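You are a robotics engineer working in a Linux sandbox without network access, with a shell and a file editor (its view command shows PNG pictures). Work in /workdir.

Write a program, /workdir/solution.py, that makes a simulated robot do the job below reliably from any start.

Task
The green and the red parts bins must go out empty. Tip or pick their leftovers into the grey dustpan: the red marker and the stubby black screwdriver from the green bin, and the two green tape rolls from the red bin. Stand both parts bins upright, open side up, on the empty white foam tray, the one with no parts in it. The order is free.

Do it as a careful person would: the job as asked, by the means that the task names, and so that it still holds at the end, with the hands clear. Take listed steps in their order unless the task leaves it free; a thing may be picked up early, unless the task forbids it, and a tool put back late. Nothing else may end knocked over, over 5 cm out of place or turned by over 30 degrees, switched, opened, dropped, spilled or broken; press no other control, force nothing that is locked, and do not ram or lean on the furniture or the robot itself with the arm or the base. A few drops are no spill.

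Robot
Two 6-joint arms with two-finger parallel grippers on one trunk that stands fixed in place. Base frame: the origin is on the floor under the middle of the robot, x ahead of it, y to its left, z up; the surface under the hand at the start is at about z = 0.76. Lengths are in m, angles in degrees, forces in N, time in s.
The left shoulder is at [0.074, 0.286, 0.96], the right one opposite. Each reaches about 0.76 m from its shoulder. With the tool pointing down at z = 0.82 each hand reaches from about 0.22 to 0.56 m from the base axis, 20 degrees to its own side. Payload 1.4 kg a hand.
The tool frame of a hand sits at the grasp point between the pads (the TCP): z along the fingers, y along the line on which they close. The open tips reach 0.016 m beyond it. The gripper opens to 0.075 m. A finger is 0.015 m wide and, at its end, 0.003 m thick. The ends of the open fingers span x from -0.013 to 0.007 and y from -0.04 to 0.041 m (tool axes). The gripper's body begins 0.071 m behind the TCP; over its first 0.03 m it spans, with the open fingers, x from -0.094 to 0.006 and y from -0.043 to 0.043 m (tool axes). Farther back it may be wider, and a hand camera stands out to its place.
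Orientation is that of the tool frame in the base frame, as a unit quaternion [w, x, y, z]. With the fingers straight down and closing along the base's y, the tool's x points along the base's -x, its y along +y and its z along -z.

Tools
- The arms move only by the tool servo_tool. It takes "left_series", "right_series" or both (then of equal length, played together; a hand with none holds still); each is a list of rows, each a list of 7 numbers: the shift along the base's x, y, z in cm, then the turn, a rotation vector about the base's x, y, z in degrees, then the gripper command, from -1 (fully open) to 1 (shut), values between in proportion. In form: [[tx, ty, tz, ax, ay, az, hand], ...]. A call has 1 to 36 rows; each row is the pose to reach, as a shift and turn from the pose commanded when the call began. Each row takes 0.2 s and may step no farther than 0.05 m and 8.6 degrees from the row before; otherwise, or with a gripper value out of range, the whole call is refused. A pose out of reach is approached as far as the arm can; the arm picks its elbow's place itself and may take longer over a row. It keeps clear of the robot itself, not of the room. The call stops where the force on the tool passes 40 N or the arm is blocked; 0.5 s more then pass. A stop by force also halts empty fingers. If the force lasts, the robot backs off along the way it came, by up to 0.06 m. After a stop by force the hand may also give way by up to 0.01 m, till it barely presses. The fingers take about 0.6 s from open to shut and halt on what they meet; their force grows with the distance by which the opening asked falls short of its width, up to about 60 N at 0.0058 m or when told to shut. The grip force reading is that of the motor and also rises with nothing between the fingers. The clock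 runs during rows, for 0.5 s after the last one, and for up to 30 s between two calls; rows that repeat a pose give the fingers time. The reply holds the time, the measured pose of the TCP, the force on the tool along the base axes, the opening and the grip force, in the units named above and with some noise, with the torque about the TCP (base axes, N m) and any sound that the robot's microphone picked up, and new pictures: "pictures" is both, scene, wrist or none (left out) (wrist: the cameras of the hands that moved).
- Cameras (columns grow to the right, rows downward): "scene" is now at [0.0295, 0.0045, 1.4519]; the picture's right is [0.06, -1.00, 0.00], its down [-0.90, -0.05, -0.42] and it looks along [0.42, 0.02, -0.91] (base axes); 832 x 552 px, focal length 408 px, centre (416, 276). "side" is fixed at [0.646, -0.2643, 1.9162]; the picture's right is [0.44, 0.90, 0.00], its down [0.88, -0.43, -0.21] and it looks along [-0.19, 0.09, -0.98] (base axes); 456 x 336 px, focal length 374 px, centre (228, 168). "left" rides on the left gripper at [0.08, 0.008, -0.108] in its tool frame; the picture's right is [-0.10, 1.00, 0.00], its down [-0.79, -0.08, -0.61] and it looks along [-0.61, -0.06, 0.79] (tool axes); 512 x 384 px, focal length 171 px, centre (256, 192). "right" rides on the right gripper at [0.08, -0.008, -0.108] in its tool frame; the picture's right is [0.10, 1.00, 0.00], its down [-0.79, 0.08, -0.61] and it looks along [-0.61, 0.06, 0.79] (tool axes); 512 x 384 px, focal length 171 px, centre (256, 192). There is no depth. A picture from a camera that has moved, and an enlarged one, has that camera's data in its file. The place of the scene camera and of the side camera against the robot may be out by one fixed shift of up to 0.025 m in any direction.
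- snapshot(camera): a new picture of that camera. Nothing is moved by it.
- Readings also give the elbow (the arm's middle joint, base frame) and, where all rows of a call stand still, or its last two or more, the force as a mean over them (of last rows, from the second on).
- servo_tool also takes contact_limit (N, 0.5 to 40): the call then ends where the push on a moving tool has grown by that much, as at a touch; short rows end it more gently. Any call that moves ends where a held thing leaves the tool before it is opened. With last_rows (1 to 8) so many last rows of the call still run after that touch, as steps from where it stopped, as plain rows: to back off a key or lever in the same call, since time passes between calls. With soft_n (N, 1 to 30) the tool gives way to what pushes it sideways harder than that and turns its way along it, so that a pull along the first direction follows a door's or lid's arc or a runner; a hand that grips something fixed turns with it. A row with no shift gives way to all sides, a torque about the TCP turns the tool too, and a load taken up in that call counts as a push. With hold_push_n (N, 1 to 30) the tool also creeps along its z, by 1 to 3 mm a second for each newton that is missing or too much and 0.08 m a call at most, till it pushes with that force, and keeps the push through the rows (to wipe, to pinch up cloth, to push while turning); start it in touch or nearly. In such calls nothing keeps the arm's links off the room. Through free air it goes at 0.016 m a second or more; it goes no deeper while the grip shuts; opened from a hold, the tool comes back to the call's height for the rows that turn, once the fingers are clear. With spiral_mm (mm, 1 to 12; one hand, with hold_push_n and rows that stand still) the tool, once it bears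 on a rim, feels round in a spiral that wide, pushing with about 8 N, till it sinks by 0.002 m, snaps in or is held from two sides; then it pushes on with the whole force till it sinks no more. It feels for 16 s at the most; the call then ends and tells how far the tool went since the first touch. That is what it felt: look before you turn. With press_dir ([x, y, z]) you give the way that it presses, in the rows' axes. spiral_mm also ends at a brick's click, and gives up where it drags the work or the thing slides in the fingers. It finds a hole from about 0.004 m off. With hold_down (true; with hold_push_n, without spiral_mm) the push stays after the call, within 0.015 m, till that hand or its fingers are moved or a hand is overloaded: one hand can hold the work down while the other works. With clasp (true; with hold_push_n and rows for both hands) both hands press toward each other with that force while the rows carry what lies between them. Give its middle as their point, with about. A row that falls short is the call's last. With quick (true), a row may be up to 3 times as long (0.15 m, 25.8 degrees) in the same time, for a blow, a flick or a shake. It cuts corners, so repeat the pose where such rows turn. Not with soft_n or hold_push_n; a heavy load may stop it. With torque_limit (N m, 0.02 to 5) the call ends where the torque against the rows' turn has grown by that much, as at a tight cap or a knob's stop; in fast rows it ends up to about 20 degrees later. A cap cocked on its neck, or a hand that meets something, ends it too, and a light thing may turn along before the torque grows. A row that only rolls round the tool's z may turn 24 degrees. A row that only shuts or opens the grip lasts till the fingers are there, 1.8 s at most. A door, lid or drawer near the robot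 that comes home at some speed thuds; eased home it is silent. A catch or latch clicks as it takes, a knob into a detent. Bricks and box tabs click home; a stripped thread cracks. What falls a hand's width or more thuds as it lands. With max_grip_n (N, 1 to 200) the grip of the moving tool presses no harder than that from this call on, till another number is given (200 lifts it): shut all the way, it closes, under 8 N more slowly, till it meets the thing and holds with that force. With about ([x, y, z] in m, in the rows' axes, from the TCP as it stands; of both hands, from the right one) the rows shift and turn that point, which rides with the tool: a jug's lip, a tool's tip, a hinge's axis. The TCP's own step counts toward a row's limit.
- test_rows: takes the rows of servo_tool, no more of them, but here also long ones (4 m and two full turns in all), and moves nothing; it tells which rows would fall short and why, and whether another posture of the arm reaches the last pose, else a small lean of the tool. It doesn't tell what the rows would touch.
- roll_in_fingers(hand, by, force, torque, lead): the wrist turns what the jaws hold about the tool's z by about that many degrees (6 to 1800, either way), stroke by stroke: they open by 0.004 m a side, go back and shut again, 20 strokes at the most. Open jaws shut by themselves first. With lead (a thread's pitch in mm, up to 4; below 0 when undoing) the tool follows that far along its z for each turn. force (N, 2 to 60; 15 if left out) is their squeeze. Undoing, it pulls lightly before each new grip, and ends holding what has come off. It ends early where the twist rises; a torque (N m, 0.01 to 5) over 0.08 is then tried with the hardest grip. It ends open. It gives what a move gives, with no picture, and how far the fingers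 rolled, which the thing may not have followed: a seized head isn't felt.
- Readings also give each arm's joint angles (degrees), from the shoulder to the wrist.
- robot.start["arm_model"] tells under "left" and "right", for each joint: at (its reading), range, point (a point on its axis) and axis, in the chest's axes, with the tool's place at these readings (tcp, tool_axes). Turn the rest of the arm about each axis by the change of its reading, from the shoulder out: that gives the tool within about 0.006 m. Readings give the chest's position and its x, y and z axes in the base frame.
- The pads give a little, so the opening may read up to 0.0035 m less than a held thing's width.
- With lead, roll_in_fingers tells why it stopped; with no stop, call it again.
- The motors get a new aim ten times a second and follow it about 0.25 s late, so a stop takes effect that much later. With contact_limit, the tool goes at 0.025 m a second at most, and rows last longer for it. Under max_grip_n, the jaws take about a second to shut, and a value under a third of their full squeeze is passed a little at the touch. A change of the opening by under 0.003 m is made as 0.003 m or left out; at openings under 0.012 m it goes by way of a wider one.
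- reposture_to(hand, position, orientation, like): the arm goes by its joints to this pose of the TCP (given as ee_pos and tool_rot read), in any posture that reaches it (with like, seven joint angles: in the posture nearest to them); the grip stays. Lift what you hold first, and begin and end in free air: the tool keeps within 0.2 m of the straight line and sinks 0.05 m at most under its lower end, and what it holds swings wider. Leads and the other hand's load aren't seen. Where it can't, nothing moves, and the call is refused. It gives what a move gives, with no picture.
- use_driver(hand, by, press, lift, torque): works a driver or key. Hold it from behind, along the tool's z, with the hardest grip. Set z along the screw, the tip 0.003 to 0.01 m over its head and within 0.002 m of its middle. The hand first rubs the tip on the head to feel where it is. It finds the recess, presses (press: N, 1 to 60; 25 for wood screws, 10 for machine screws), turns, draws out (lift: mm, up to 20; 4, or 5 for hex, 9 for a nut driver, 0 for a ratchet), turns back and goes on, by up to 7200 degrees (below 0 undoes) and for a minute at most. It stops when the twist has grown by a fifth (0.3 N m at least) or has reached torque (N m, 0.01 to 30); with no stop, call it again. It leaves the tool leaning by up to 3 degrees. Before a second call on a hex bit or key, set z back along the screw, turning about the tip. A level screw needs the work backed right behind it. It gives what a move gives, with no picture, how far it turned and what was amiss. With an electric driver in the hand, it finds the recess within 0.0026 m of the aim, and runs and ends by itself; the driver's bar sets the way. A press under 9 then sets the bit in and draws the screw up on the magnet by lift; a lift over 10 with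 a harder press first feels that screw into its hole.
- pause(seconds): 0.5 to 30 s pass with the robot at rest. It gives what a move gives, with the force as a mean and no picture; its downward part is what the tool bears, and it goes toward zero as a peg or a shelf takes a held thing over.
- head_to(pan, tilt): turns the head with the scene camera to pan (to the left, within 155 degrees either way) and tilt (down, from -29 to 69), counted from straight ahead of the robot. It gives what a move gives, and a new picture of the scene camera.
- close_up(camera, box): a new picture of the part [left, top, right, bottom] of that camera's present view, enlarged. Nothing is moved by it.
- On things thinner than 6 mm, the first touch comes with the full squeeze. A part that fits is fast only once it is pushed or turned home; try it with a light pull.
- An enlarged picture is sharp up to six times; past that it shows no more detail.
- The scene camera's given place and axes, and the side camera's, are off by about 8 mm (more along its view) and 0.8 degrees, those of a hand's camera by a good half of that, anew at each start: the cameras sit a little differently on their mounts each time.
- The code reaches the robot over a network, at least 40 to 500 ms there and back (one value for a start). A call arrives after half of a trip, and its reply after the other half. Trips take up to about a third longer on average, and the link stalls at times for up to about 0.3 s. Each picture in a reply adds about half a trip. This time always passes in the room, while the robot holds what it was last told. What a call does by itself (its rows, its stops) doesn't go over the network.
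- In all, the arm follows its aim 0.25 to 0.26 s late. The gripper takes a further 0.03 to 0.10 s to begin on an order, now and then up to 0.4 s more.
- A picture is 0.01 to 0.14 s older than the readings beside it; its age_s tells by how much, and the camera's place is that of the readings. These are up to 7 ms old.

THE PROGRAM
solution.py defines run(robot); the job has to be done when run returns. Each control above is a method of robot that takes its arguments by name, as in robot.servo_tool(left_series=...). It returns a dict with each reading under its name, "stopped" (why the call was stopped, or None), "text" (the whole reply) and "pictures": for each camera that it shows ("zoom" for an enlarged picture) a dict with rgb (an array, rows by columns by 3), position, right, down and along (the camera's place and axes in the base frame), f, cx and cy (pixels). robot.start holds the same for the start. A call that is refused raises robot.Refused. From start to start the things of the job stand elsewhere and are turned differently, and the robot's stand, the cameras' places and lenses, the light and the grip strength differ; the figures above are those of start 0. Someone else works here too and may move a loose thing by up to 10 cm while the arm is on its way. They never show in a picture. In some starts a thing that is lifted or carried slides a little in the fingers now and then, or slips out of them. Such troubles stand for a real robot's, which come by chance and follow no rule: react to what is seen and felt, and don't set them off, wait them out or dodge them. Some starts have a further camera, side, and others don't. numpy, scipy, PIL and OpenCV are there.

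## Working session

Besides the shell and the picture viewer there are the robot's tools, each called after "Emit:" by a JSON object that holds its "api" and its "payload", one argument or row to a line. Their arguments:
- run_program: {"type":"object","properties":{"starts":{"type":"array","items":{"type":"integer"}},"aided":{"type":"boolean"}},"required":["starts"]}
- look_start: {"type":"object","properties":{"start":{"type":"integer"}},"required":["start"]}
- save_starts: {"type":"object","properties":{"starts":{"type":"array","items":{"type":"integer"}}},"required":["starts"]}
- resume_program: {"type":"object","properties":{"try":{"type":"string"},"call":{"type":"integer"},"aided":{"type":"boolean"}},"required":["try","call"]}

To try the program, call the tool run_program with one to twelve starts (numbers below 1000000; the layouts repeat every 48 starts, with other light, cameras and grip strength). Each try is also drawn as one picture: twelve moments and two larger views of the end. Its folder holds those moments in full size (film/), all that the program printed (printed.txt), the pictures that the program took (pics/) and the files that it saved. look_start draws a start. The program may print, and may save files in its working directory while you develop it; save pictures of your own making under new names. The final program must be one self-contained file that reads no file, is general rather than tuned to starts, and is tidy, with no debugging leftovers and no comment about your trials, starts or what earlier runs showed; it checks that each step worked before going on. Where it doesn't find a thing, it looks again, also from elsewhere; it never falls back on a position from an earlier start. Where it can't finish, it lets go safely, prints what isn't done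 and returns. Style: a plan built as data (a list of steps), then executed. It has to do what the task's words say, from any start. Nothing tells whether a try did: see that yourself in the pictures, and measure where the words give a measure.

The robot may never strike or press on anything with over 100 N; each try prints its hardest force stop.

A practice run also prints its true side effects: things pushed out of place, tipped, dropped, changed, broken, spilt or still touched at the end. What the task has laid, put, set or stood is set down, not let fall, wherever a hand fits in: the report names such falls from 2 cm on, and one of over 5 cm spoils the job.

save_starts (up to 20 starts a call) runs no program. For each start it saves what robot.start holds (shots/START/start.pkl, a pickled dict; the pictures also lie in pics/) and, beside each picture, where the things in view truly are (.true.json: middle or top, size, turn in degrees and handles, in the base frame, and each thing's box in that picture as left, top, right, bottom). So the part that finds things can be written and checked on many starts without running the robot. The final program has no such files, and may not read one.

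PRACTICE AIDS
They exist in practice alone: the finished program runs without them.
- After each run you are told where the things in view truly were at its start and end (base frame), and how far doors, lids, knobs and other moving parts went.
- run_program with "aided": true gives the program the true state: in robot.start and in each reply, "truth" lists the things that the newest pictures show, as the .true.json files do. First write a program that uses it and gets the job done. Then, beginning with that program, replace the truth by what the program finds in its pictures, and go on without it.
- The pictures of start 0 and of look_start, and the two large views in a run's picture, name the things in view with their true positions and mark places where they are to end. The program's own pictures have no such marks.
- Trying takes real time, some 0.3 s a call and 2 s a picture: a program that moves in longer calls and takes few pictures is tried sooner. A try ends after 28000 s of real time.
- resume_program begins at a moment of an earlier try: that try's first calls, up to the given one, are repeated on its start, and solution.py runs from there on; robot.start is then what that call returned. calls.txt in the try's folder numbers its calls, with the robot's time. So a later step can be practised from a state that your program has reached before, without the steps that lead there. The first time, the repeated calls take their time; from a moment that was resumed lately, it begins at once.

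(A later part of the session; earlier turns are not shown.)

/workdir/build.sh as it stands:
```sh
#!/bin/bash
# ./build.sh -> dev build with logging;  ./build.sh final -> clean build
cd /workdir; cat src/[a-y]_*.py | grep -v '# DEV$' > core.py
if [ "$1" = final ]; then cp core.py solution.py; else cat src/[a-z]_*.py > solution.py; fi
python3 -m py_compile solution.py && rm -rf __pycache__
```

```bash
cd /workdir; cat src/c_kin.py src/d_plan.py
```

```text
# ---------------------------------------------------------------- the arms

SIDE = {"left": 1, "right": -1}
UPPER_ARM, FOREARM, FOREARM_BEND, WRIST_LINK = 0.264, 0.2522, np.radians(13.76), 0.074
WRIST_TO_TCP = np.array([0.044, 0.0, 0.1663])


def arm_base(hand):
    return np.array([0.06, 0.3 * SIDE[hand], 0.9602])


def joints_for(hand, poses):
    """Joint angles (degrees, both arms counted alike) for tool poses, and the slack left in the arm's stretch."""
    tx, tz = poses.rot[..., :, 0], poses.rot[..., :, 2]
    wrist = poses.pos - poses.rot @ WRIST_TO_TCP - arm_base(hand)
    swing = np.arctan2(wrist[..., 1], wrist[..., 0])
    c, s = np.cos(swing), np.sin(swing)
    pitch = np.arctan2(-tz[..., 2], tz[..., 0] * c + tz[..., 1] * s)
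    out = np.hypot(wrist[..., 0], wrist[..., 1]) - 0.02 - WRIST_LINK * np.cos(pitch)
    high = wrist[..., 2] + WRIST_LINK * np.sin(pitch)
    span = np.hypot(out, high)
    bend = np.arccos(np.clip((span ** 2 - UPPER_ARM ** 2 - FOREARM ** 2) / (2 * UPPER_ARM * FOREARM), -1, 1))
    shoulder = np.arctan2(out, high) - np.arctan2(FOREARM * np.sin(bend), UPPER_ARM + FOREARM * np.cos(bend))
    elbow = bend + FOREARM_BEND
    level = np.stack([-np.sin(pitch) * c, -np.sin(pitch) * s, -np.cos(pitch)], -1)
    roll = np.arctan2(np.sum(np.cross(level, tx) * tz, -1), np.sum(level * tx, -1))
    aside = np.arcsin(np.clip(tz[..., 1] * c - tz[..., 0] * s, -1, 1))
    angles = np.stack([swing, shoulder, elbow, pitch - shoulder - elbow + np.pi / 2, aside, roll], -1)
    return np.degrees(angles), UPPER_ARM + FOREARM - span


def pose_for(hand, angles):
    swing, shoulder, elbow, flex, aside, roll = np.radians(angles)
    pitch, fore = shoulder + elbow + flex - np.pi / 2, shoulder + elbow - FOREARM_BEND
    out = 0.02 + UPPER_ARM * np.sin(shoulder) + FOREARM * np.sin(fore) + WRIST_LINK * np.cos(pitch)
    high = UPPER_ARM * np.cos(shoulder) + FOREARM * np.cos(fore) - WRIST_LINK * np.sin(pitch)
    rot = (Rotation.from_euler("ZYZ", [swing, pitch, aside]) * Rotation.from_euler("YZ", [np.pi / 2, roll])).as_matrix()
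    return Pose(arm_base(hand) + [out * np.cos(swing), out * np.sin(swing), high] + rot @ WRIST_TO_TCP, rot)


def reach_margin(hand, poses):
    """How well within the arm's reach tool poses lie: 0 at its limit, 1 when at ease."""
    angles, slack = joints_for(hand, poses)
    return np.min([slack / 0.03, (88 - abs(angles[..., 3])) / 12, (118 - abs(angles[..., 5])) / 15,
                   (70 - abs(angles[..., 4])) / 15, (150 - angles[..., 2]) / 15, (angles[..., 1] + 40) / 15], axis=0)


class Trouble(Exception):
    """Something did not go as planned: the step has to begin again with a new look."""


class Arm:
    """One arm. Its poses are those in the frame of the things: the readings plus the error last seen by its camera."""

    FRICTION = np.array([0.15, 0.45, 0.45, 0.25, 0.25, 0.25])
    RAISED = np.array([0, 8, 88, 72, 0, 0])
    WIDEST = 0.075

    def __init__(self, robot, hand):
        self.robot, self.hand, self.reply = robot, hand, robot.start
        self.shift, self.twist, self.lead = np.zeros(3), np.zeros(3), np.zeros(6)
        self.opening, self.located_at = self.WIDEST, np.full(3, 9.0)
        picture = robot.start["pictures"][hand]
        self.gains = white_balance(picture["rgb"])
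        view = View(picture, self.gains)
        view.pose = self.read.inverse() @ view.pose
        view.hidden[int(0.64 * view.shape[0]):] = 1
        align(view, [Thing("fingertips", "fingertips", "black", Pose())], [0.005] * 3 + [0.45] * 3, [np.zeros(6)],
              [14, 10, 7, 5, 3, 3])
        self.mount = view.pose

    @property
    def read(self):
        w, x, y, z = self.reply[self.hand + "_tool_rot"]
        return Pose(self.reply[self.hand + "_ee_pos"], Rotation.from_quat([x, y, z, w]).as_matrix())

    @property
    def pose(self):
        return self.read.moved(self.shift, self.twist)

    @property
    def angles(self):
        return joints_for(self.hand, self.read)[0]

    @property
    def width(self):
        return self.reply[self.hand + "_width"]

    def as_read(self, poses):
        return poses.moved(-self.shift, -self.twist)

    def margin(self, poses):
        return reach_margin(self.hand, self.as_read(poses))

    def drawn_in(self, pose):
        """This pose, moved toward the shoulder as far as it takes to reach it."""
        poses = pose.toward(Pose(arm_base(self.hand), pose.rot).at_height(pose.pos[2]), np.arange(0, 0.3, 0.01))
        return poses[np.argmax(self.margin(poses) > 0.2)]

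    def locate(self, pose):
        """Take it that the tool truly is at this pose."""
        self.shift, self.twist = pose.pos - self.read.pos, turn_vector(pose.rot @ self.read.rot.T)
        self.located_at = pose.pos

    @property
    def doubt(self):
        """The likely error of the tool's pose, which grows with the way since it was last seen."""
        way = min(np.linalg.norm(self.pose.pos - self.located_at), 0.35)
        return np.repeat([0.003 + 0.04 * way, 1 + 6 * way], 3)

    def solids(self):
        """Rough solids round the arm and its gripper."""
        joints = [arm_base(self.hand), np.array(self.reply[self.hand + "_elbow"]), self.read.put(-WRIST_TO_TCP)]
        ball = block(*[[-0.05, 0.05]] * 3)
        return [np.vstack([ball + a, ball + b]) for a, b in zip(joints, joints[1:])] + \
               [self.pose.put(solid) for solid in gripper_solids(self.width) + camera_solids(self.hand)]

    def view(self):
        self.order([np.zeros(6)], pictures="wrist")
        view = View(self.reply["pictures"][self.hand], self.gains)
        view.pose = self.mount
        view.hidden = view.cover(gripper_solids(self.width), 3)
        view.pose = self.pose @ self.mount
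        return view

    def order(self, rows, **options):
        series = [[*map(float, row), float(1 - 2 * self.opening / self.WIDEST)] for row in rows]
        try:
            self.reply = self.robot.servo_tool(**{self.hand + "_series": series}, **options)
        except self.robot.Refused as refusal:
            raise Trouble(f"a move was refused: {refusal}")
        return self.reply["stopped"]

    def follow(self, path, **options):
        """Run through joint angles, each joint led by its friction. Tells why the arm stopped, if it did."""
        for first in range(0, len(path), 36):
            at, rows = self.angles, []
            start = pose_for(self.hand, at + self.lead)
            for angles in path[first:first + 36]:
                self.lead, at = np.clip(self.lead + 4 * (angles - at), -self.FRICTION, self.FRICTION), angles
                pose = pose_for(self.hand, angles + self.lead)
                rows.append([*100 * (pose.pos - start.pos), *turn_vector(pose.rot @ start.rot.T)])
            stopped = self.order(rows, **options)
            if stopped:
                self.lead = np.zeros(6)
                return stopped

    def line(self, goals, step):
        """The joint angles along straight lines through the goals."""
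        path, start = [], self.pose
        for goal in goals:
            distance, angle = start.gap(goal)
            count = int(max(distance / step, angle / (200 * step))) + 1
            poses = start.toward(goal, np.arange(1, count + 1) / count)
            if self.margin(poses[-1]) < -0.02:
                raise Trouble("a pose is out of reach")
            path += list(joints_for(self.hand, self.as_read(poses))[0])
            start = goal
        return path

    def run(self, path):
        stopped = self.follow(path + path[-1:])
        if stopped:
            raise Trouble(f"the {self.hand} arm stopped: {stopped}")

    def glide(self, *goals, step=0.02):
        self.run(self.line(goals, step))

    def settle(self, goal, step=0.02):
        """Go straight to a pose and correct what the soft joints leave of the way."""
        for _ in range(4):
            distance, angle = self.pose.gap(goal)
            if distance > 0.0017 or angle > 0.8:
                self.glide(goal, step=step)
        DEV.say("   settle", np.round(self.pose.pos - goal.pos, 4), round(self.pose.gap(goal)[1], 1))  # DEV

    def lower(self, goal, press=0.0, tries=4):
        """Go down slowly to a pose, aiming a little beyond it to set a thing down. Tells how far above it the hand ends.

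        The joints' friction can end the move as a touch does, so a touch counts when it comes again in one place.
        """
        last = np.inf
        for _ in range(tries):
            stopped = self.follow(self.line([goal.moved(-press * UP)], 0.005), contact_limit=20)
            left = self.pose.pos[2] - goal.pos[2]
            DEV.say("   lower", stopped and stopped[:60], np.round(self.pose.pos - goal.pos, 4), self.reply[self.hand + "_contact_force"])  # DEV
            if left < 0.004 or last - left < 0.004:
                break
            last = left
        return left

    def swing(self, *stations):
        """Go through free air by the joints."""
        path, start = [], self.angles
        for angles in stations:
            count = int(max(abs(angles - start) @ [1, 1, 1, 0.5, 0.5, 0] / 4.5, abs(angles - start).sum() / 7)) + 1
            path += list(np.linspace(start, angles, count + 1)[1:])
            start = angles
        self.run(path)

    def raised(self, swing):
        return self.RAISED + [swing, 0, 0, 0, 0, 0]

    def travel(self, goal, opening):
        """Go to a pose above the things, by way of a raised and drawn-in posture if it is far."""
        self.opening, angles = opening, joints_for(self.hand, self.as_read(goal))[0]
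        if self.pose.gap(goal)[0] > 0.1:
            self.swing(self.raised(self.angles[0]), self.raised(angles[0]), angles)
        else:
            self.glide(goal)

    def park(self):
        parked = self.raised({"left": 35, "right": -55}[self.hand])
        if abs(self.angles - parked).max() > 5:
            self.swing(self.raised(self.angles[0]), parked)

    @property
    def loaded(self):
        return self.opening == 0 and self.width > 0.0012 and self.reply[self.hand + "_grasp_force"] > 5

    def grip(self, opening, force=200):
        self.opening = min(opening, self.WIDEST)
        self.order([np.zeros(6)] * (3 if opening else 7), max_grip_n=force)


# ---------------------------------------------------------------- planning

def edge_points(solids, step=0.007):
    """Points along the edges of eight-cornered solids."""
    points = []
    for solid in solids:
        for a, b in ((a, a | bit) for a in range(8) for bit in (1, 2, 4) if not a & bit):
            points.append(np.linspace(solid[a], solid[b], int(np.linalg.norm(solid[b] - solid[a]) / step) + 2))
    return np.unique(np.round(np.vstack(points) / 0.002), axis=0) * 0.002


def clearance(poses, points, walls, far=0.03):
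    """For each pose of a body, the distance from its points to the nearest wall; walls reach down to the bench."""
    room = np.full(len(poses.pos), far)
    size = np.linalg.norm(points, axis=1).max() + far
    for frame, (xs, ys, zs) in walls:
        local = frame.inverse() @ poses
        low, high = np.array([xs[0], ys[0], -9]), np.array([xs[1], ys[1], zs[1]])
        near = np.linalg.norm(local.pos - np.clip(local.pos, low, high), axis=1) < size
        if near.any():
            cloud = local.rot[near].astype(np.float32) @ points.T.astype(np.float32)
            cloud += (local.pos[near] - (low + high) / 2).astype(np.float32)[..., None]
            cloud = np.maximum(abs(cloud) - ((high - low) / 2).astype(np.float32)[:, None], 0)
            room[near] = np.minimum(room[near], np.sqrt(np.einsum("nip,nip->np", cloud, cloud).min(1)))
    return room


def hand_clearance(hand, poses, openings, walls, astride=False):
    """The same for a hand. Unless it is to be astride a wall, the gap between its fingertips counts as part of it."""
    room = np.zeros(len(openings))
    for opening in np.unique(openings):
        gap = [] if astride else [block([0, 0], [-opening / 2, opening / 2], [0.016, 0.016])]
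        points = edge_points(gripper_solids(opening) + camera_solids(hand) + gap)
        room[openings == opening] = clearance(poses[openings == opening], points, walls)
    return room


def risk(room):
    """The cost of passing a thing at this distance."""
    return 4 * np.exp(-room / 0.004) + 50 * (room < 0.003)


def strain(margin):
    """The cost of working this near to the limit of the arm's reach."""
    return 1.5 * (1 - np.clip(margin, 0, 1)) ** 2 + 50 * (margin < 0.1)


def tool_axes(yaw, tilt, lean=0):
    """The tool pointing down, then tilted about its closing line, leaned sideways and turned about the vertical."""
    angles = np.stack(np.broadcast_arrays(yaw, lean, np.negative(tilt)), -1)
    return Rotation.from_euler("ZXY", angles, degrees=True).as_matrix() @ DOWN


def both_ways(skews):
    return np.concatenate([np.array(skews), np.array(skews) + 180])


class Grips:
    """Ways to take a thing: the tool's poses in its frame, the openings before and after the grip, and the costs.

    Where there is a stroke, the fingers don't grip but rake the thing that far along its y.
    """

    def __init__(self, pose, opening, width, cost, stroke=0):
        self.pose, self.opening, self.width, self.cost, self.stroke = pose, opening, width, cost, stroke

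    def __getitem__(self, index):
        return Grips(self.pose[index], self.opening[index], self.width[index], self.cost[index], self.stroke)


# The ways to pinch each leftover: where along it and how far aside, its width there, the height of the fingertips
# and a cost; then the shifts, turns, leans and openings to choose from. The second way takes a roll by its wall.
Pinch = namedtuple("Pinch", "along aside width gap cost shift yaw lean opening")
PINCHES = {
    "tape": [Pinch(0, 0, 0.062, 0.002, 0, [-0.004, 0, 0.004], range(0, 360, 10), 0, 0.075),
             Pinch(0, [-0.021, 0.021], 0.016, 0.007, 3, 0, range(0, 360, 10), 0, 0.036)],
    "marker": [Pinch(0, 0, 0.018, 0.002, 0, [-0.03, -0.015, 0, 0.015, 0.03], both_ways(range(-20, 21, 10)),
                     [-10, 0, 10], [0.032, 0.046])],
    "screwdriver": [Pinch(-0.023, 0, 0.034, 0.002, 0, [-0.01, 0, 0.01], both_ways(range(-30, 31, 10)),
                          range(-20, 21, 10), [0.05, 0.06])]}


def pinches(hand, item, walls):
    """The ways to pinch a leftover between these walls."""
    along, aside, width, gap, cost, shift, yaw, lean, opening, tilt = np.hstack(
        [combinations(*pinch, range(-10, 46, 5)) for pinch in PINCHES[item.kind]])
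    rot, height = tool_axes(yaw, tilt, lean), LEFTOVERS[item.kind]["middle"]
    spin = yaw * (item.kind == "tape")
    pos = (turn(spin[:, None] * UP) @ np.c_[along + shift, aside, 0 * aside + height][..., None])[..., 0]
    pos -= rot @ [-0.003 - 0.2 * (height - 0.009), 0, 0.007 - (height - 0.009)]
    tips = np.min([(rot @ [x, 0, 0.016])[:, 2] for x in (-0.007, 0.007)], axis=0) - abs(rot[:, 2, 1]) * opening / 2
    poses = Pose(pos - rot[:, :, 2] * ((pos[:, 2] + tips - gap) / rot[:, 2, 2])[:, None], rot)
    skew = abs(wrap(yaw - spin, 180))
    fit = (opening - width / np.cos(np.radians(skew)) - 0.022 * np.tan(np.radians(skew))) / 2
    cost += 0.5 * risk(fit) + (skew / 40) ** 2 + (lean / 30) ** 2 + ((tilt - 15) / 60) ** 2
    grips = Grips(poses, opening, width, cost + 0.2 * (shift / shift.max()) ** 2)[cost < 10]
    grips.cost += risk(hand_clearance(hand, item.pose @ grips.pose, grips.opening, walls))
    return grips


def rakes(hand, item, walls):
    """The ways to set the shut fingers behind a leftover, so as to draw it away from a wall."""
    pinch, steps = PINCHES[item.kind][0], np.arange(0.01, 0.07, 0.01)
    side = max((1, -1), key=lambda side: clearance(item.pose[None], block([pinch.along], side * steps, [0]), walls)[0])
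    short, shift, yaw, lean, tilt = combinations(np.arange(-0.004, pinch.width / 2 + 0.009, 0.003), pinch.shift[::2],
                                                 range(0, 360, 15), range(-30, 31, 15), range(0, 31, 10))
    rot, shut = tool_axes(yaw, tilt, lean), np.zeros(len(yaw))
    tips = rot @ block([-0.007, 0.007], [-0.003, 0.003], [0.016]).T
    poses = Pose(np.c_[pinch.along + shift, side * (short - pinch.width / 2 - (side * tips[:, 1]).max(1)),
                       0.003 - tips[:, 2].min(1)], rot)
    grips = Grips(poses, shut, shut, 8 + short / 0.003 + (lean / 40) ** 2 + (shift / 0.03) ** 2, side * 0.028)
    grips = grips[hand_clearance(hand, item.pose @ grips.pose, shut, walls) > 0.002]
    grips.cost += risk(hand_clearance(hand, item.pose @ grips.pose.moved([0, grips.stroke, 0]), grips.opening, walls))
    return grips


def leftover_grips(hand, item, walls):
    """The ways to pinch a leftover and, if most of them have no room, the ways to rake it free."""
    ways = [pinches(hand, item, walls)]
    if item.kind != "tape" and np.mean(ways[0].cost < 20) < 0.05:
        ways.append(rakes(hand, item, walls))
    return [grips for grips in ways if len(grips.cost)]


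def hover(poses, top=BENCH + BIN_HEIGHT):
    """Tool poses raised till the fingertips pass over a height."""
    return poses.at_height(np.maximum(poses.pos[..., 2], top + 0.04))


def reach_cost(arm, poses, top=BENCH + BIN_HEIGHT):
    return strain(np.minimum(arm.margin(poses), arm.margin(hover(poses, top))))


def plan_pick(arm, item, walls, near=None):
    """The best way to get hold of a leftover, and how much of its cost is due to the arm's reach."""
    choices, anywhere = [], np.inf
    for grips in leftover_grips(arm.hand, item, walls):
        poses, anywhere = item.pose @ grips.pose, min(anywhere, grips.cost.min())
        grips.cost += reach_cost(arm, poses)
        change = 0 if near is None else 1.5 * np.linalg.norm(poses.rot - near.rot, axis=(1, 2))
        choices.append(grips[np.argmin(grips.cost + change)])
    best = min(choices, key=lambda grip: grip.cost)
    return best, best.cost - anywhere


def plan_drop(arm, kind, grip, pan, wish, things, items):
    """The best place for a leftover in the dustpan near the one wished for, as a pose in the pan's frame."""
    x, y, yaw = combinations(np.arange(0.005, 0.096, 0.005), np.arange(-0.09, 0.091, 0.005), np.arange(0, 360, 15))
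    spots = Pose.flat(x, y, FLOORS["pan"][2], yaw)
    cost = reach_cost(arm, pan.pose @ spots @ grip.pose, BENCH + 0.05) + np.hypot(x - wish[0], y - wish[1]) / 0.015
    if kind != "tape":
        cost += 2 * np.sin(np.radians(yaw)) ** 2
    keep = np.argsort(cost + 3 * (np.round(x / 0.005) % 3 + np.round(y / 0.005) % 3 > 0))[:2500]
    spots, cost = spots[keep], cost[keep]
    body, openings = edge_points([block(*box) for box in LEFTOVERS[kind]["body"]]), np.full(len(cost), grip.opening)
    for walls, weight in ((walls_of(things), 2), (walls_of(items), 0.6)):
        cost += weight * risk(clearance(pan.pose @ spots, body, walls))
        cost += weight * risk(hand_clearance(arm.hand, pan.pose @ spots @ grip.pose, openings, walls))
    DEV.say("   drop", kind, round(cost.min(), 1), spots[np.argmin(cost)].pos, spots[np.argmin(cost)].yaw)  # DEV
    return spots[np.argmin(cost)]


def bin_grips():
    """The ways to take a bin by a side wall."""
    side, along, yaw, tilt, opening = combinations([1, -1], np.arange(-0.06, 0.061, 0.02), [0, 180],
                                                   [10, 18, 25, 30, 35], [0.018, 0.03])
    poses = Pose(np.c_[along, side * (BIN_WIDTH - 0.002), 0 * along + BIN_HEIGHT - 0.02], tool_axes(yaw, tilt))
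    cost = 0.5 * risk((opening - BIN_WALL) / 2) + (along / 0.07) ** 2 + ((tilt - 20) / 40) ** 2
    return Grips(poses, opening, np.full(len(cost), BIN_WALL), cost)


BIN_GRIPS, RELEASE = bin_grips(), 0.016
FOOTPRINT = np.vstack([edge_points([block([-BIN_LENGTH, BIN_LENGTH], [-BIN_WIDTH, BIN_WIDTH], [0, 0])]),
                       patch((-0.09, 0.09), (-0.045, 0.045), 0.03)])


def carry_way(start, goal, others):
    """A bin's poses from above its start to above its goal: along the bench, or just over what is in the way."""
    way = start.toward(goal, np.linspace(0, 1, int(start.gap(goal)[0] / 0.02) + 4)).at_height(BENCH)
    heights = np.full(len(way.pos), BENCH + 0.003)
    for other in others:
        room = clearance(way, FOOTPRINT, [(other.pose, other.box)], 0.06)
        if np.any(room <= min(0.012, 0.7 * room[0], 0.7 * room[-1] or 1)):
            near = room <= min(0.04, 0.7 * room[-1])
            heights = np.maximum(heights, near * (other.pose.pos[2] + other.box[2, 1] + 0.025))
    heights = np.maximum.accumulate(heights[::-1])[::-1]
    for k in range(1, len(heights)):
        heights[k] = max(heights[k], heights[k - 1] - 0.02)
    return way.at_height(heights)


def plan_carry(arms, start, goal, others):
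    """The best way to move a bin: cost, arm, grip."""
    way, walls = carry_way(start, goal, others), walls_of(others)
    highest = np.flatnonzero(way.pos[:, 2] == way.pos[0, 2])[-1]
    stations = [start, start.moved(UP * 0.06), way[0], way[highest], way[-1], goal.moved(UP * 0.06), goal]
    best = (np.inf, None, None)
    for arm in arms:
        cost = BIN_GRIPS.cost + strain(np.min([arm.margin(station @ BIN_GRIPS.pose) for station in stations], axis=0))
        keep = np.argsort(cost)[:60]
        keep = keep[cost[keep] < 10]
        if len(keep):
            grips = BIN_GRIPS[keep]
            cost = cost[keep] + risk(hand_clearance(arm.hand, start @ grips.pose, grips.opening, walls, True))
            cost += risk(hand_clearance(arm.hand, goal @ grips.pose, np.full(len(keep), RELEASE), walls, True))
            plan = (cost.min() + 8 * (way.pos[0, 2] - BENCH), arm, grips[np.argmin(cost)])
            best = min(best, plan, key=lambda plan: plan[0])
    return best


def cheapest(goals, costs, more, tries=40):
    """The goal with the least cost, of which a part is known for all and the rest is worked out one by one."""
    best = (np.inf, None)
    for k in np.argsort(costs)[:tries]:
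        if costs[k] < min(best[0], 50):
            best = min(best, (costs[k] + more(goals[k]), goals[k]), key=lambda pair: pair[0])
    return best


def tray_slots(start, tray, others, side):
    """Places for a bin on the tray, the first one at the far side, and their costs."""
    x, y, yaw = combinations([-0.028, -0.014, 0], np.arange(-0.102, 0.103, 0.004), [0, 180])
    slots = tray.pose @ Pose.flat(x, y, FLOORS["tray"][2], yaw)
    bins = [other for other in others if other.kind == "bin"]
    cost = risk(clearance(slots, FOOTPRINT, [(other.pose, other.box) for other in bins]))
    cost += 2 * risk(clearance(slots, FOOTPRINT * 0.97, tray.walls())) + (wrap(slots.yaw - start.yaw) / 100) ** 2
    if not any(tray.holds(other.pose.pos) for other in bins):
        cost += 60 * np.maximum(side * (slots.pos[:, 1] - tray.pose.pos[1]) + 0.094, 0)
    return slots, cost


def plan_stand(arms, start, tray, others, side, tries=40):
    return cheapest(*tray_slots(start, tray, others, side), lambda slot: plan_carry(arms, start, slot, others)[0], tries)


def plan_shift(arms, picker, parts_bin, items, tray, others, edge):
    """The best place on the bench for a bin, where it can be emptied and taken on from: cost, pose."""
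    start = parts_bin.pose
    x, y, yaw = combinations(edge + np.arange(0.095, 0.16, 0.015), np.arange(-0.1, 0.25, 0.01), np.arange(-60, 61, 7.5))
    spots = Pose.flat(x, y, BENCH, start.yaw + yaw)
    room = clearance(spots, FOOTPRINT, [(other.pose, other.box) for other in others])
    cost = 2 * risk(room - 0.004) + (yaw / 50) ** 2 + 2 * np.linalg.norm(spots.pos - start.pos, axis=1)
    cost += 20 * np.maximum(edge + 0.11 - x, 0)
    spots, cost = spots[cost < 10], cost[cost < 10]
    for item in items:
        costs = np.min([grips.cost[k] + reach_cost(picker, spots @ item.local @ grips.pose[k])
                        for grips in leftover_grips(picker.hand, item, parts_bin.walls())
                        for k in np.argsort(grips.cost)[:150]], axis=0)
        cost += costs - costs.min()
    return cheapest(spots, cost, lambda spot: plan_carry(arms, start, spot, others)[0] +
                    plan_stand(arms, spot, tray, others, SIDE[picker.hand], 2)[0])


def plan_view(arm, points, weights, walls):
    """The pose from which the hand camera best shows some points: the weight shown, the pose, which are shown."""
    steps = np.arange(-0.12, 0.121, 0.04)
    dx, dy, yaw, tilt, lean = combinations(steps, steps, np.arange(-90, 91, 30), [0, 15, 30], [-20, 0, 20])
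    top = max(frame.pos[2] + box[2][1] for frame, box in walls)
    poses = Pose(np.average(points, axis=0, weights=weights) + np.c_[dx, dy, 0 * dx], tool_axes(yaw, tilt, lean))
    poses = poses.at_height(top + 0.055)
    poses = poses[arm.margin(poses) > 0.4]
    if len(poses.pos) == 0:
        return 0, None, None
    eyes = poses @ arm.mount
    x, y, z = np.moveaxis(eyes.inverse().put(points), -1, 0)
    shown = (abs(x) < 1.1 * z) & (y > -0.95 * z) & (y < -0.15 * z) & in_sight(eyes.pos, points, walls)
    way = points - eyes.pos[:, None]
    worth = (shown * -way[..., 2] / np.linalg.norm(way, axis=2)) @ weights
    best = np.argmax(worth)
    return worth[best], poses[best], shown[best]
```

```bash
cd /workdir; cat src/e_job.py; cat src/z_dev.py
```

```text
# ---------------------------------------------------------------- the job

class Job:
    """What is known of the bench, and the skills that work on it."""

    HEAD = [(0, 58), (12, 62), (-12, 52)]

    def __init__(self, robot):
        self.robot, self.arms = robot, [Arm(robot, hand) for hand in SIDE]
        self.things = {name: Thing(name, kind, colour) for name, kind, colour in THINGS}
        self.pan, self.tray, self.bench = self.things["dustpan"], self.things["tray"], Thing("bench", "bench", "bench")
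        self.bins = [thing for thing in self.things.values() if thing.kind == "bin"]
        self.items, self.refuge = [], None
        self.head, self.overview, self.scene_fix, self.gains = None, None, None, None

    def others(self, thing=None):
        return [other for other in self.things.values() if other is not thing and other.pose is not None]

    def walls(self, but=None):
        return walls_of([thing for thing in self.others() + self.items if thing is not but])

    @property
    def picker(self):
        """The arm on the side of the dustpan."""
        return min(self.arms, key=lambda arm: np.linalg.norm(arm_base(arm.hand) - self.pan.pose.pos))

    def level_under(self, thing, point):
        on_tray = thing.kind == "bin" and self.tray.pose is not None and self.tray.holds(point)
        return BENCH + FLOORS["tray"][2] * on_tray

    # ---- seeing

    def scene_view(self, picture):
        if self.gains is None:
            self.gains = white_balance(picture["rgb"])
        view = View(picture, self.gains)
        view.pose = view.pose @ (self.scene_fix or Pose())
        view.hidden = view.cover([solid for arm in self.arms for solid in arm.solids()], int(0.02 * view.f))
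        return view

    def close_up(self, things):
        """An enlarged picture of some things from the scene camera."""
        pixels = self.overview.pixels(np.vstack([solid for thing in things for solid in thing.solids()]))
        low, high = np.maximum(pixels.min(0) - 25, 0), np.minimum(pixels.max(0) + 25, self.overview.shape[::-1])
        reply = self.robot.close_up(camera="scene", box=[*map(int, low), *map(int, high)])
        return self.scene_view(reply["pictures"]["zoom"])

    def track(self, view, things):
        """Follow things in a scene picture, and search for those that have gone. Tells which are missing."""
        missing = []
        for thing in things:
            if thing.pose is not None:
                trial = Thing(thing.name, thing.kind, thing.colour, thing.pose)
                align(view, [trial], np.zeros(6), [LEVEL * [0.02, 0.02, 0, 0, 0, 8]], [8, 5, 3, 3])
                if outline_match(view, trial, self.others(thing)) > 0.6:
                    thing.pose = trial.pose
                    continue
            score, pose = search(view, thing, self.others(thing), lambda point: self.level_under(thing, point))
            DEV.say("   search", thing.name, round(score, 2))  # DEV
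            if score > 0.4:
                thing.pose = pose.at_height(self.level_under(thing, pose.pos))
            else:
                missing.append(thing.name)
        return missing

    def locate(self, things):
        """Find things with the scene camera, turning the head if they don't show."""
        for head in self.HEAD:
            turned, self.head = head != self.head, head
            reply = self.robot.head_to(pan=head[0], tilt=head[1]) if turned else self.robot.snapshot(camera="scene")
            self.overview = self.scene_view(reply["pictures"]["scene"])
            missing = self.track(self.overview, things)
            if not missing:
                return
        raise Trouble("cannot find the " + " or the ".join(missing))

    def survey(self):
        """Find all the things, and the leftovers that the scene camera sees."""
        self.locate(self.things.values())
        view, given = self.overview, self.overview.pose
        play = [0.015] * 3 + [0.8] * 3 if self.scene_fix is None else np.zeros(6)
        align(view, self.others(), play, [LEVEL * [0.05, 0.05, 0, 0, 0, 10]] * 4, [8, 5, 3, 3, 3])
        if self.scene_fix is None:
            self.scene_fix, self.bench.pose = given.inverse() @ view.pose, Pose([bench_edge(view), 0, BENCH])
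        DEV.seen("survey", self, view)  # DEV
        homes = [self.pan] + [thing for thing in self.bins if not self.tray.holds(thing.pose.pos)]
        self.note(self.close_up(homes), homes)

    def note(self, view, homes):
        """Bring the leftovers known up to date with a picture of these things. Tells those that it shows."""
        things = self.others()
        found = [item for home in homes for kind in LEFTOVERS for item in spot(view, kind, home, things)
                 if home is not self.bench or not any(thing.holds(item.pose.pos) for thing in things)]
        unseen = [old for old in self.items if old.home not in homes or old.score < SEEN or old.part_shown(view, things) < 0.7]
        self.items = []
        for item in sorted(found + unseen, key=lambda item: -item.score * (1 if item in found else 0.5)):
            alike = [other for other in self.items if other.kind == item.kind]
            if len(alike) < LEFTOVERS[item.kind]["count"] and all(item.distance(other) > 0.045 for other in alike):
                self.items.append(item)
        DEV.noted(self, view, homes, found)  # DEV
        return [item for item in found if item in self.items]

    def look(self, arm, close=False):
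        """Work out from a picture of the hand camera where the hand truly is among the things.

        From close by the walls glare, so there a poor fit is left unused instead of being taken for a change.
        """
        view, tool, things = arm.view(), arm.pose, self.others()
        for again in (False, True):
            firsts = [thing.pose for thing in things]
            align(view, things, arm.doubt, [LEVEL * [0.002, 0.002, 0, 0, 0, 0.5]] * 4, [30, 24, 18, 12, 8, 5], tool.pos)
            align(view, things, arm.doubt / 3, [LEVEL * [0.003, 0.003, 0, 0, 0, 1]] * 4, [8, 5, 3, 3, 3], tool.pos)
            DEV.seen("look", self, view, arm, tool, view.pose @ arm.mount.inverse())  # DEV
            lost = [thing for thing in things if thing.seen > 40 and thing.match < (0.6 if close else 0.35)]
            if not lost:
                arm.locate(view.pose @ arm.mount.inverse())
                return view
            view.pose = tool @ arm.mount
            for thing, pose in zip(things, firsts):
                thing.pose = pose
            if close:
                return view
            if again or not arm.loaded:
                raise Trouble(f"the {lost[0].name} is not where it was")
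            self.locate(lost)

    def watch(self, arm, parts_bin, grip, lifted):
        """Work out from an enlarged scene picture where the bin in the hand truly is. Tells the tool's pose in its frame."""
        parts_bin.pose, things = arm.pose @ grip.inverse(), self.others()
        view, play = self.close_up([parts_bin, self.tray]), np.array([0.015, 0.015, 0.006, 4, 4, 4]) * (1 if lifted else LEVEL)
        plays = [play if thing is parts_bin else LEVEL * [0.004, 0.004, 0, 0, 0, 1] for thing in things]
        align(view, things, np.zeros(6), plays, [36, 28, 20, 14, 8, 5, 3, 3])
        DEV.seen("watch", self, view, arm, arm.pose, parts_bin.pose @ grip)  # DEV
        if parts_bin.match < 0.35:
            raise Trouble(f"the {parts_bin.name} is not in the hand as it was")
        lost = [thing for thing in self.others(parts_bin) if thing.seen > 60 and thing.match < 0.35]
        if lost:
            self.locate(lost)
        return parts_bin.pose.inverse() @ arm.pose

    def peer_into(self, home, is_found):
        """Look with a hand camera at the parts of a floor that the scene camera cannot see."""
        xs, ys, _ = FLOORS[home.kind]
        points = home.pose.put(patch(np.add(xs, [0.025, -0.025]), np.add(ys, [0.025, -0.025]), 0.02) + UP * 0.02)
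        if home is self.bench:
            points = points[[not any(thing.holds(point, -0.02) for thing in self.others()) for point in points]]
        hidden = ~in_sight(self.overview.pose.pos[None], points, self.walls())[0]
        weights = np.where(hidden, 1.0, 0.001 if home is self.bench else 0.2)
        for _ in range(2):
            views = [(*plan_view(arm, points, weights, self.walls()), arm) for arm in self.arms]
            worth, pose, shown, arm = max(views, key=lambda view: view[0] * (1.3 if view[3] is self.picker else 1))
            if worth < 1 or is_found():
                return
            self.go(arm, pose, arm.WIDEST)
            self.note(self.look(arm), [home])
            weights = weights * ~shown + 1e-3

    def find(self, kind, source, count):
        """A leftover that is not yet in the dustpan; none if enough of its kind turn out to lie there."""
        def loose():
            return [item for item in self.items if item.kind == kind and not item.in_pan]

        def is_found():
            return loose() or self.is_cleared(kind, source, count)

        laid = [item for item in self.items if item.kind == kind and item.score == 0]
        homes = [self.pan, self.things[source]] if laid else [self.things[source], self.pan]
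        for home in homes + [self.bench] + [thing for thing in self.bins if thing not in homes]:
            if not is_found() and home is self.bench:
                self.withdraw()
                self.note(self.close_up([home]), [home])
            if not is_found():
                self.peer_into(home, is_found)
        if not is_found():
            if not laid:
                raise Trouble(f"cannot find the {kind}")
            print(f"The {kind} shows nowhere else, so it counts as lying where it was laid in the dustpan.")
            laid[0].score = SEEN / 2
        return max(loose(), key=lambda item: item.score + (item.home.name == source), default=None)

    # ---- moving

    def go(self, arm, pose, opening):
        for other in self.arms:
            if other is not arm:
                other.park()
        arm.travel(pose, opening)

    def withdraw(self):
        """Put down what a hand still holds, and take the hands up and out of the way."""
        for arm in self.arms:
            if arm.loaded:
                above, rest = self.refuge
                try:
                    arm.glide(arm.drawn_in(arm.pose.at_height(max(arm.pose.pos[2], above.pos[2]))), above, step=0.012)
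                except Trouble:
                    rest = arm.pose.at_height(rest.pos[2])
                arm.lower(rest)
            if arm.opening == 0 and arm.width > 0.0012:
                arm.grip(arm.width + 0.014)
            near = [thing for thing in self.others() if np.linalg.norm(thing.pose.pos - arm.pose.pos) < 0.3]
            top = max([thing.pose.pos[2] + thing.box[2, 1] for thing in near], default=BENCH + BIN_HEIGHT)
            way = arm.pose.toward(hover(arm.pose, top), np.linspace(0, 1, 12))
            way = way[arm.margin(way) > 0.05]
            if len(way.pos) and way.pos[-1, 2] > arm.pose.pos[2] + 0.01:
                arm.glide(way[-1], step=0.015)
            arm.park()

    def hover_over(self, arm, item):
        """Bring the open hand over a leftover. Tells the leftover as seen from there, and how to take it."""
        grip, _ = plan_pick(arm, item, self.walls(item))
        self.go(arm, arm.drawn_in(hover(item.pose @ grip.pose)), grip.opening)
        for _ in range(4):
            found = [new for new in self.note(self.look(arm), [item.home]) if new.kind == item.kind and not new.in_pan]
            if not found:
                self.items = [other for other in self.items if other is not item]
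                raise Trouble(f"the {item.kind} is not where it was")
            item = min(found, key=item.distance)
            grip, _ = plan_pick(arm, item, self.walls(item), arm.pose)
            DEV.say("   pick", item.kind, round(grip.cost, 1), grip.opening, grip.stroke)  # DEV
            if grip.cost > 20:
                raise Trouble(f"the hand has no room to take the {item.kind}")
            distance, angle = arm.pose.gap(hover(item.pose @ grip.pose))
            arm.opening = grip.opening
            arm.settle(hover(item.pose @ grip.pose))
            if distance < 0.012 and angle < 6:
                break
        return item, grip

    def reach_for(self, arm, item):
        """Bring the fingers down to just above a leftover. Tells the leftover, where it lies and how to take it."""
        item, grip = self.hover_over(arm, item)
        above = UP * (2 * LEFTOVERS[item.kind]["middle"] + 0.011)
        if arm.lower((item.pose @ grip.pose).moved(above)) > 0.01:
            raise Trouble("the hand met something on its way down")
        view, across = self.look(arm, close=True), arm.pose.rot[:, 1] * [1, 1, 0]
        offsets = [new.pose.pos - item.pose.pos for new in spot(view, item.kind, item.home, self.others())]
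        offsets = [offset @ across for offset in offsets if np.linalg.norm(offset) < 0.04 and abs(offset @ across) < 0.01]
        DEV.say("   close", np.round(offsets, 4), round(item.part_shown(view, self.others()), 2))  # DEV
        if not offsets and item.part_shown(view, self.others()) > 0.6:
            raise Trouble(f"the {item.kind} is not where it was")
        place = item.pose.moved(across * offsets[0]) if offsets and not grip.stroke else item.pose
        arm.settle((place @ grip.pose).moved(above), 0.005)
        return item, place, grip

    def rake(self, arm, place, grip):
        """Draw a leftover away from a wall with the shut fingers."""
        arm.lower(place @ grip.pose, tries=1)
        end = (place @ grip.pose).moved(grip.stroke * place.rot[:, 1])
        arm.follow(arm.line([end.at_height(max(end.pos[2], arm.pose.pos[2] - 0.005))], 0.004), contact_limit=20)

    def pick(self, arm, item, place, grip):
        """Take a leftover and lift it clear. Tells how the hand holds it."""
        if arm.lower(place @ grip.pose) > 0.007:
            raise Trouble(f"the fingers came down on the {item.kind}")
        self.refuge = (hover(arm.pose), arm.pose)
        arm.grip(0, 25)
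        DEV.say("   width", arm.width)  # DEV
        if abs(arm.width - grip.width) > 0.006:
            arm.grip(grip.opening)
            raise Trouble(f"the fingers missed the {item.kind}")
        self.items.remove(item)
        held = place.inverse() @ arm.pose
        held = held.moved(held.rot[:, 1] * ((grip.pose.pos - held.pos) @ held.rot[:, 1]))
        arm.glide(arm.drawn_in(hover(arm.pose)), step=0.012)
        return Grips(held, min(grip.width + 0.014, arm.WIDEST), grip.width, 0)

    def lay(self, arm, kind, grip, wish):
        """Lay the leftover in the hand into the dustpan."""
        place = plan_drop(arm, kind, grip, self.pan, wish, self.others(), self.items)
        arm.glide(arm.drawn_in(hover(self.pan.pose @ place @ grip.pose)))
        for height in (0.07, 0.055):
            planned = self.pan.pose
            self.look(arm)
            if self.pan.pose.gap(planned)[0] > 0.015:
                place = plan_drop(arm, kind, grip, self.pan, wish, self.others(), self.items)
            rest = self.pan.pose @ place @ grip.pose
            self.refuge = (rest.moved(UP * 0.07), rest)
            (arm.glide if height > 0.06 else arm.settle)(rest.moved(UP * height))
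        if arm.lower(rest, press=0.003) > 0.03:
            raise Trouble("something is in the way in the dustpan")
        if not arm.loaded:
            raise Trouble(f"the {kind} has left the hand")
        arm.grip(grip.opening)
        self.items.append(Leftover(kind, self.pan, place, 0))

    def take(self, arm, parts_bin, grip):
        """Take a bin by a side wall. Tells the tool's pose in its frame."""
        self.go(arm, (parts_bin.pose @ grip.pose).moved(UP * 0.065), grip.opening)
        for attempt in range(3):
            self.look(arm)
            above = (parts_bin.pose @ grip.pose).moved(UP * 0.048)
            distance = arm.pose.gap(above)[0]
            arm.settle(above)
            if attempt and distance < 0.006:
                break
        if arm.lower(parts_bin.pose @ grip.pose) > 0.008:
            raise Trouble(f"the fingers came down on the {parts_bin.name}")
        self.refuge = (arm.pose, arm.pose)
        arm.grip(0)
        DEV.say("   width", arm.width)  # DEV
        if not arm.loaded or arm.width > grip.width + 0.004:
            arm.grip(grip.opening)
            raise Trouble(f"the fingers missed the {parts_bin.name}")
        held = parts_bin.pose.inverse() @ arm.pose
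        held.pos[1] = grip.pose.pos[1]
        return held

    def carry(self, parts_bin, base, place):
        """Slide or lift a bin to a place on the bench or the tray."""
        others = self.others(parts_bin)
        cost, arm, grip = plan_carry(self.arms, parts_bin.pose, base.pose @ place, others)
        DEV.say("   carry", parts_bin.name, round(cost, 1), arm.hand, grip.pose.pos, grip.opening, place.pos, place.yaw)  # DEV
        held = self.take(arm, parts_bin, grip)
        way = carry_way(parts_bin.pose, base.pose @ place, others)
        lifted = way.pos[0, 2] > BENCH + 0.01
        self.refuge = (way[0] @ held, arm.pose)
        if lifted:
            arm.glide(way[0] @ held, step=0.012)
            held = self.watch(arm, parts_bin, held, lifted)
        short = np.linalg.norm((way.pos - way.pos[-1])[:, :2], axis=1) > 0.025
        if short.any():
            arm.glide(*[way[k] @ held for k in np.flatnonzero(short)], step=0.03)
            held = self.watch(arm, parts_bin, held, lifted)
        for _ in range(3):
            above = (base.pose @ place).at_height(way.pos[-1, 2])
            arm.settle(above @ held, 0.008)
            held = self.watch(arm, parts_bin, held, lifted)
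            distance, angle = parts_bin.pose.gap(above)
            if distance < 0.007 and angle < 2.5:
                break
        goal = base.pose @ place
        self.refuge = (above @ held, goal @ held)
        if above.pos[2] > goal.pos[2] + 0.02:
            arm.settle(goal.moved(UP * 0.016) @ held, 0.005)
        if arm.lower(goal @ held, press=0.006) > 0.016:
            raise Trouble(f"something is under the {parts_bin.name}")
        arm.grip(RELEASE)
        parts_bin.pose = goal

    def make_room(self, parts_bin):
        """Move a bin to where it can be emptied and taken on from. Tells whether there was a better place."""
        items, others = [item for item in self.items if item.home is parts_bin], self.others(parts_bin)
        _, goal = plan_shift(self.arms, self.picker, parts_bin, items, self.tray, others, self.bench.pose.pos[0])
        if goal is None or np.all(np.less(goal.gap(parts_bin.pose), [0.015, 7])):
            return False
        self.carry(parts_bin, self.bench, self.bench.pose.inverse() @ goal)
        return True

    # ---- the steps

    def is_cleared(self, kind, source, count, wish=None):
        """Whether so many leftovers of a kind have been seen in the dustpan."""
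        return sum(item.kind == kind and item.in_pan and item.score > 0 for item in self.items) >= count

    def clear(self, kind, source, count, wish):
        """Bring one leftover into the dustpan; or first its bin within easy reach, or itself away from a wall."""
        arm, item = self.picker, self.find(kind, source, count)
        if item is None:
            return
        _, stretch = plan_pick(arm, item, self.walls(item))
        if stretch > 0.7 and item.home.kind == "bin" and self.make_room(item.home):
            return
        item, place, grip = self.reach_for(arm, item)
        if grip.stroke:
            self.rake(arm, place, grip)
        else:
            self.lay(arm, kind, self.pick(arm, item, place, grip), wish)

    def is_stood(self, name):
        """Whether a bin stands on the tray and leaves room there for the other."""
        parts_bin = self.things[name]
        stood = [thing for thing in self.bins if all(self.tray.holds(p, -0.003) for p in thing.pose.put(FOOTPRINT * 0.97))]
        return parts_bin in stood and (stood == self.bins or tray_slots(parts_bin.pose, self.tray, stood, 0)[1].min() < 10)

    def stand(self, name):
        """Stand a bin on the tray, or first move it to where a hand can take it there."""
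        parts_bin = self.things[name]
        cost, slot = plan_stand(self.arms, parts_bin.pose, self.tray, self.others(parts_bin), SIDE[self.picker.hand])
        if cost > 4 and self.make_room(parts_bin):
            return
        if cost > 20:
            raise Trouble(f"no hand can take the {name} to the tray")
        self.carry(parts_bin, self.tray, self.tray.pose.inverse() @ slot)


# ---------------------------------------------------------------- the plan

THINGS = [("tray", "tray", "white"), ("red bin", "bin", "red"), ("green bin", "bin", "green"), ("dustpan", "pan", "grey")]

Step = namedtuple("Step", "purpose is_done act arguments")
PLAN = [
    Step("the first tape roll into the dustpan", Job.is_cleared, Job.clear, ("tape", "red bin", 1, (0.01, 0.055))),
    Step("the second tape roll into the dustpan", Job.is_cleared, Job.clear, ("tape", "red bin", 2, (0.085, 0.06))),
    Step("the red bin onto the tray", Job.is_stood, Job.stand, ("red bin",)),
    Step("the marker into the dustpan", Job.is_cleared, Job.clear, ("marker", "green bin", 1, (0.055, -0.015))),
    Step("the screwdriver into the dustpan", Job.is_cleared, Job.clear, ("screwdriver", "green bin", 1, (0.06, -0.07))),
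    Step("the green bin onto the tray", Job.is_stood, Job.stand, ("green bin",)),
]
MOST_TRIES, MOST_ROUNDS = 7, 35


def run(robot):
    """Look at the bench, do the first step of the plan that isn't done, and so on till all are seen to be done."""
    job, tried, left = Job(robot), [], PLAN
    for rounds in range(MOST_ROUNDS + 1):
        try:
            job.withdraw()
            job.survey()
            left = [step for step in PLAN if not step.is_done(job, *step.arguments)]
            if not left or tried.count(left[0]) == MOST_TRIES or rounds == MOST_ROUNDS:
                break
            tried.append(left[0])
            print("Next:", left[0].purpose)
            left[0].act(job, *left[0].arguments)
        except (Trouble, robot.Refused) as trouble:
            print("Trouble:", trouble)
    print("Not done: " + "; ".join(step.purpose for step in left) if left else "All done.")


import pickle, time, traceback, builtins
np.set_printoptions(precision=4, suppress=True, linewidth=200)


def print(*a):
    DEV.say(*a)
    if not str(a[0]).startswith('Next'):
        builtins.print(f'[{len(DEV.log)}]', *[str(x)[:110] for x in a])


class DEV:
    log, views, lines = [], [], []

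    @staticmethod
    def say(*a):
        DEV.lines.append(' '.join(map(str, a)))

    @staticmethod
    def keep(tag, job, view, arm=None, tool=None):
        x = DEV.log[-1]['reply']['pictures']; hand = 'zoom' if 'zoom' in x else 'scene' if 'scene' in x else list(x)[0]
        if tag == 'look' and hand != arm.hand: return
        gains = job.gains if hand in ('zoom', 'scene') else [a for a in job.arms if a.hand == hand][0].gains
        DEV.views.append(dict(call=len(DEV.log), tag=tag, hand=hand, pose=(view.pose.pos, view.pose.rot),
                              prior=None if tool is None else (tool.pos, tool.rot), mount=(arm.mount.pos, arm.mount.rot) if arm else None,
                              gains=gains, hidden=np.packbits(view.hidden > .5), edge=job.bench.pose.pos[0],
                              things={t.name: (t.pose.pos.copy(), t.pose.rot.copy()) for t in job.others()}))

    @staticmethod
    def seen(tag, job, view, arm=None, tool=None, seen=None):
        things = job.others()
        s = ' '.join(f'{t.name[:3]} {t.match:.2f}/{t.seen}' for t in things if t.seen)
        if arm:
            s += f' d {np.round((seen.pos - tool.pos) * 1000, 1)} {np.round(turn_vector(seen.rot @ tool.rot.T), 1)}'
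        else:
            s += ' | ' + ' '.join(f'{t.name[:3]} {t.pose.pos[0]:.3f},{t.pose.pos[1]:.3f},{t.pose.yaw:.0f}' for t in things) + f' edge {job.bench.pose.pos[0]:.3f}'
        DEV.say(f'  [{len(DEV.log)}] {tag}', s)
        DEV.keep(tag, job, view, arm, tool)

    @staticmethod
    def noted(job, view, homes, found):
        DEV.say(f'  [{len(DEV.log)}]   ' + ' '.join(f'{"" if i in job.items else "X"}{"" if i in found else "old:"}{i.home.name[:3]}/{i.kind[:2]} {i.local.pos[0]:.3f},{i.local.pos[1]:.3f},{i.local.yaw:.0f} s{i.score:.2f} |'
                                                    for i in found + [i for i in job.items if i not in found and i.home in homes]))
        DEV.keep('note', job, view)
        DEV.views[-1]['homes'] = [h.name for h in homes]


class Spy:
    def __init__(self, robot):
        self._robot, self.start, self.Refused = robot, robot.start, robot.Refused

    def __getattr__(self, name):
        def call(**kw):
            reply = getattr(self._robot, name)(**kw)
            DEV.log.append(dict(name=name, kw=kw, reply=reply))
            extra = [l for l in reply['text'].split('\n') if any(w in l for w in ('reach', 'sound', 'short', 'heard'))]
            if extra or (reply['stopped'] and 'contact_limit' not in kw):
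                DEV.say(f'  [{len(DEV.log)}] !!', extra, reply['stopped'])
            return reply
        return call


_run = run


def run(robot):
    t0 = time.process_time()
    try:
        _run(Spy(robot))
    except Exception:
        builtins.print(traceback.format_exc()); DEV.say(traceback.format_exc())
    pickle.dump(dict(start=robot.start, log=DEV.log, views=DEV.views), open('log.pkl', 'wb'))
    open('dev.txt', 'w').write('\n'.join(DEV.lines) + '\n')
    print('END pics', len({v['call'] for v in DEV.views}), f'cpu {time.process_time() - t0:.0f}')
```

```bash
cd /workdir; ./build.sh; ls runs | tail -30; cat tmp/sp.py; cat tmp/ev.py
```

```text
003_start0
004_start0
005_start4
006_start1
006_start11
006_start14
006_start16
006_start18
006_start3
006_start5
006_start8
007_start4
008_start4
009_start0
009_start1
009_start3
009_start5
010_start0
010_start1
010_start11
010_start5
010_start6
010_start8
from ev import *
import core, collections
core.SEEN=float(sys.argv[1])
R=collections.defaultdict(list); bad=[]
for run in sum([sorted(glob.glob(f'/workdir/runs/{r}*')) for r in sys.argv[2:]],[]):
    D=pickle.load(open(run+'/log.pkl','rb')); T0={}; done=set()
    for v in D['views']:
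        if v['tag']=='watch' or v['call'] in done or (v['tag']=='survey' and 'edge' in v): continue
        done.add(v['call'])
        V,T,x=view_of(D,v)
        if v['hand'] in('left','right') and x[v['hand']+'_grasp_force']>5: continue
        T0.update(truth_things(x['truth']))
        tr=[(NAMES[t['name']],np.array(t['centre']),t.get('yaw',0)) for t in x['truth'] if t['name'] in NAMES]
        for hn in ('red bin','green bin','dustpan'):
            if KEY[hn] not in T0 or (T[hn].pose.pos[1]<-.25): continue
            for kind in LEFTOVERS:
                mine=[(T0[KEY[hn]].pose.local(c),y) for k,c,y in tr if k==kind and T0[KEY[hn]].holds(c)]
                got=spot(V,kind,T[hn],list(T.values())); cam='hand' if v['hand'] in('left','right') else v['hand']
                for it in got:
                    d=[np.linalg.norm((c-it.local.pos)[:2]) for c,y in mine]
                    ok=len(d) and min(d)<.018
                    R[(cam,hn,kind,'true' if ok else 'near' if len(d) and min(d)<.06 else 'FALSE')].append((it.score,min(d) if ok else 0))
                    if not ok and it.score>.45: bad.append((run.split('/')[-1],v['call'],hn,kind,round(it.score,2),it.local.pos[:2],round(it.local.yaw)))
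                for c,y in mine:
                    it=Leftover(kind,T[hn],Pose.flat(c[0],c[1],.004,y-T0[KEY[hn]].pose.yaw),1)
                    if it.is_shown(V,list(T.values())) and not any(it.distance(g)<.018 and g.score>.45 for g in got):
                        R[(cam,hn,kind,'MISS')].append((0,0)); bad.append((run.split('/')[-1],v['call'],hn,kind,'miss',c[:2],[round(g.score,2) for g in got]))
for k in sorted(R):
    a=np.array(R[k]); print(*k,len(a),np.percentile(a[:,0],[0,10,50,100]).round(2),(1000*np.percentile(a[:,1],[50,95])).round(1) if k[3]=='true' else '')
for b in bad[:40]: print(*b)
from dev import *
NAMES={'insulating tape':'tape','marker pen':'marker','stubby screwdriver':'screwdriver'}
KEY={'red bin':'red','green bin':'green','dustpan':'pan','tray':'tray'}
KIND={'red bin':('bin','red'),'green bin':('bin','green'),'dustpan':('pan','grey'),'tray':('tray','white')}
def load(run): return pickle.load(open(glob.glob(f'/workdir/runs/{run}*')[0]+'/log.pkl','rb'))
def view_of(D,v):
    x=D['log'][v['call']-1]['reply']; V=View(x['pictures'][v['hand']],v['gains']); V.pose=Pose(*v['pose'])
    V.hidden=np.unpackbits(v['hidden']).reshape(V.shape).astype(np.float32)
    T={n:Thing(n,*KIND[n],Pose(*p)) for n,p in v['things'].items()}
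    return V,T,x
def show(D,calls,n=3,s=1):
    ims=[]
    for v in D['views']:
        if v['call'] in calls:
            V,T,x=view_of(D,v); im=draw(V,list(T.values()),s)
            if v['hand']=='scene': im=cv2.resize(im[130*s:400*s,200*s:760*s],(512*s,247*s)); im=np.vstack([im,np.zeros((137*s,512*s,3),'uint8')])
            if v['hand']=='zoom': im=cv2.resize(im,(512*s,384*s))
            cv2.putText(im,str(v['call']),(5,im.shape[0]-8),0,.7,(255,255,255),2); ims.append(im)
    save(grid(ims,n))
def errs(D):
    T0={}
    for v in D['views']:
        x=D['log'][v['call']-1]['reply']; TT=truth_things(x.get('truth',[])); T0.update(TT)
        ref='tray' if v['hand'] in('right','zoom') else 'dustpan'
        if KEY[ref] not in T0: continue
        s=''
        tl={t['name']:t.get('tilt') for t in x.get('truth',[])}
        for n,p in v['things'].items():
            if n==ref or KEY[n] not in TT: continue
            P_=Pose(*p); c=P_.put([0,0,.0625]) if 'bin' in n else P_.pos; tc=TT[KEY[n]].pose.pos+([0,0,.0625] if 'bin' in n else 0)
            e=Pose(*v['things'][ref]).local(c)-T0[KEY[ref]].pose.local(tc)
            s+=f' {n[:3]} {np.round(e*1000)} {wrap(P_.yaw-TT[KEY[n]].pose.yaw):.0f}° t{P_.tilt:.0f}/{tl.get({"red bin":"red reject bin","green bin":"green parts bin"}.get(n))}'
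        print(v['call'],v['hand'],s)
if __name__=='__main__':
    D=load(sys.argv[1])
    if len(sys.argv)>2: show(D,list(map(int,sys.argv[2:])))
    else: errs(D)
```

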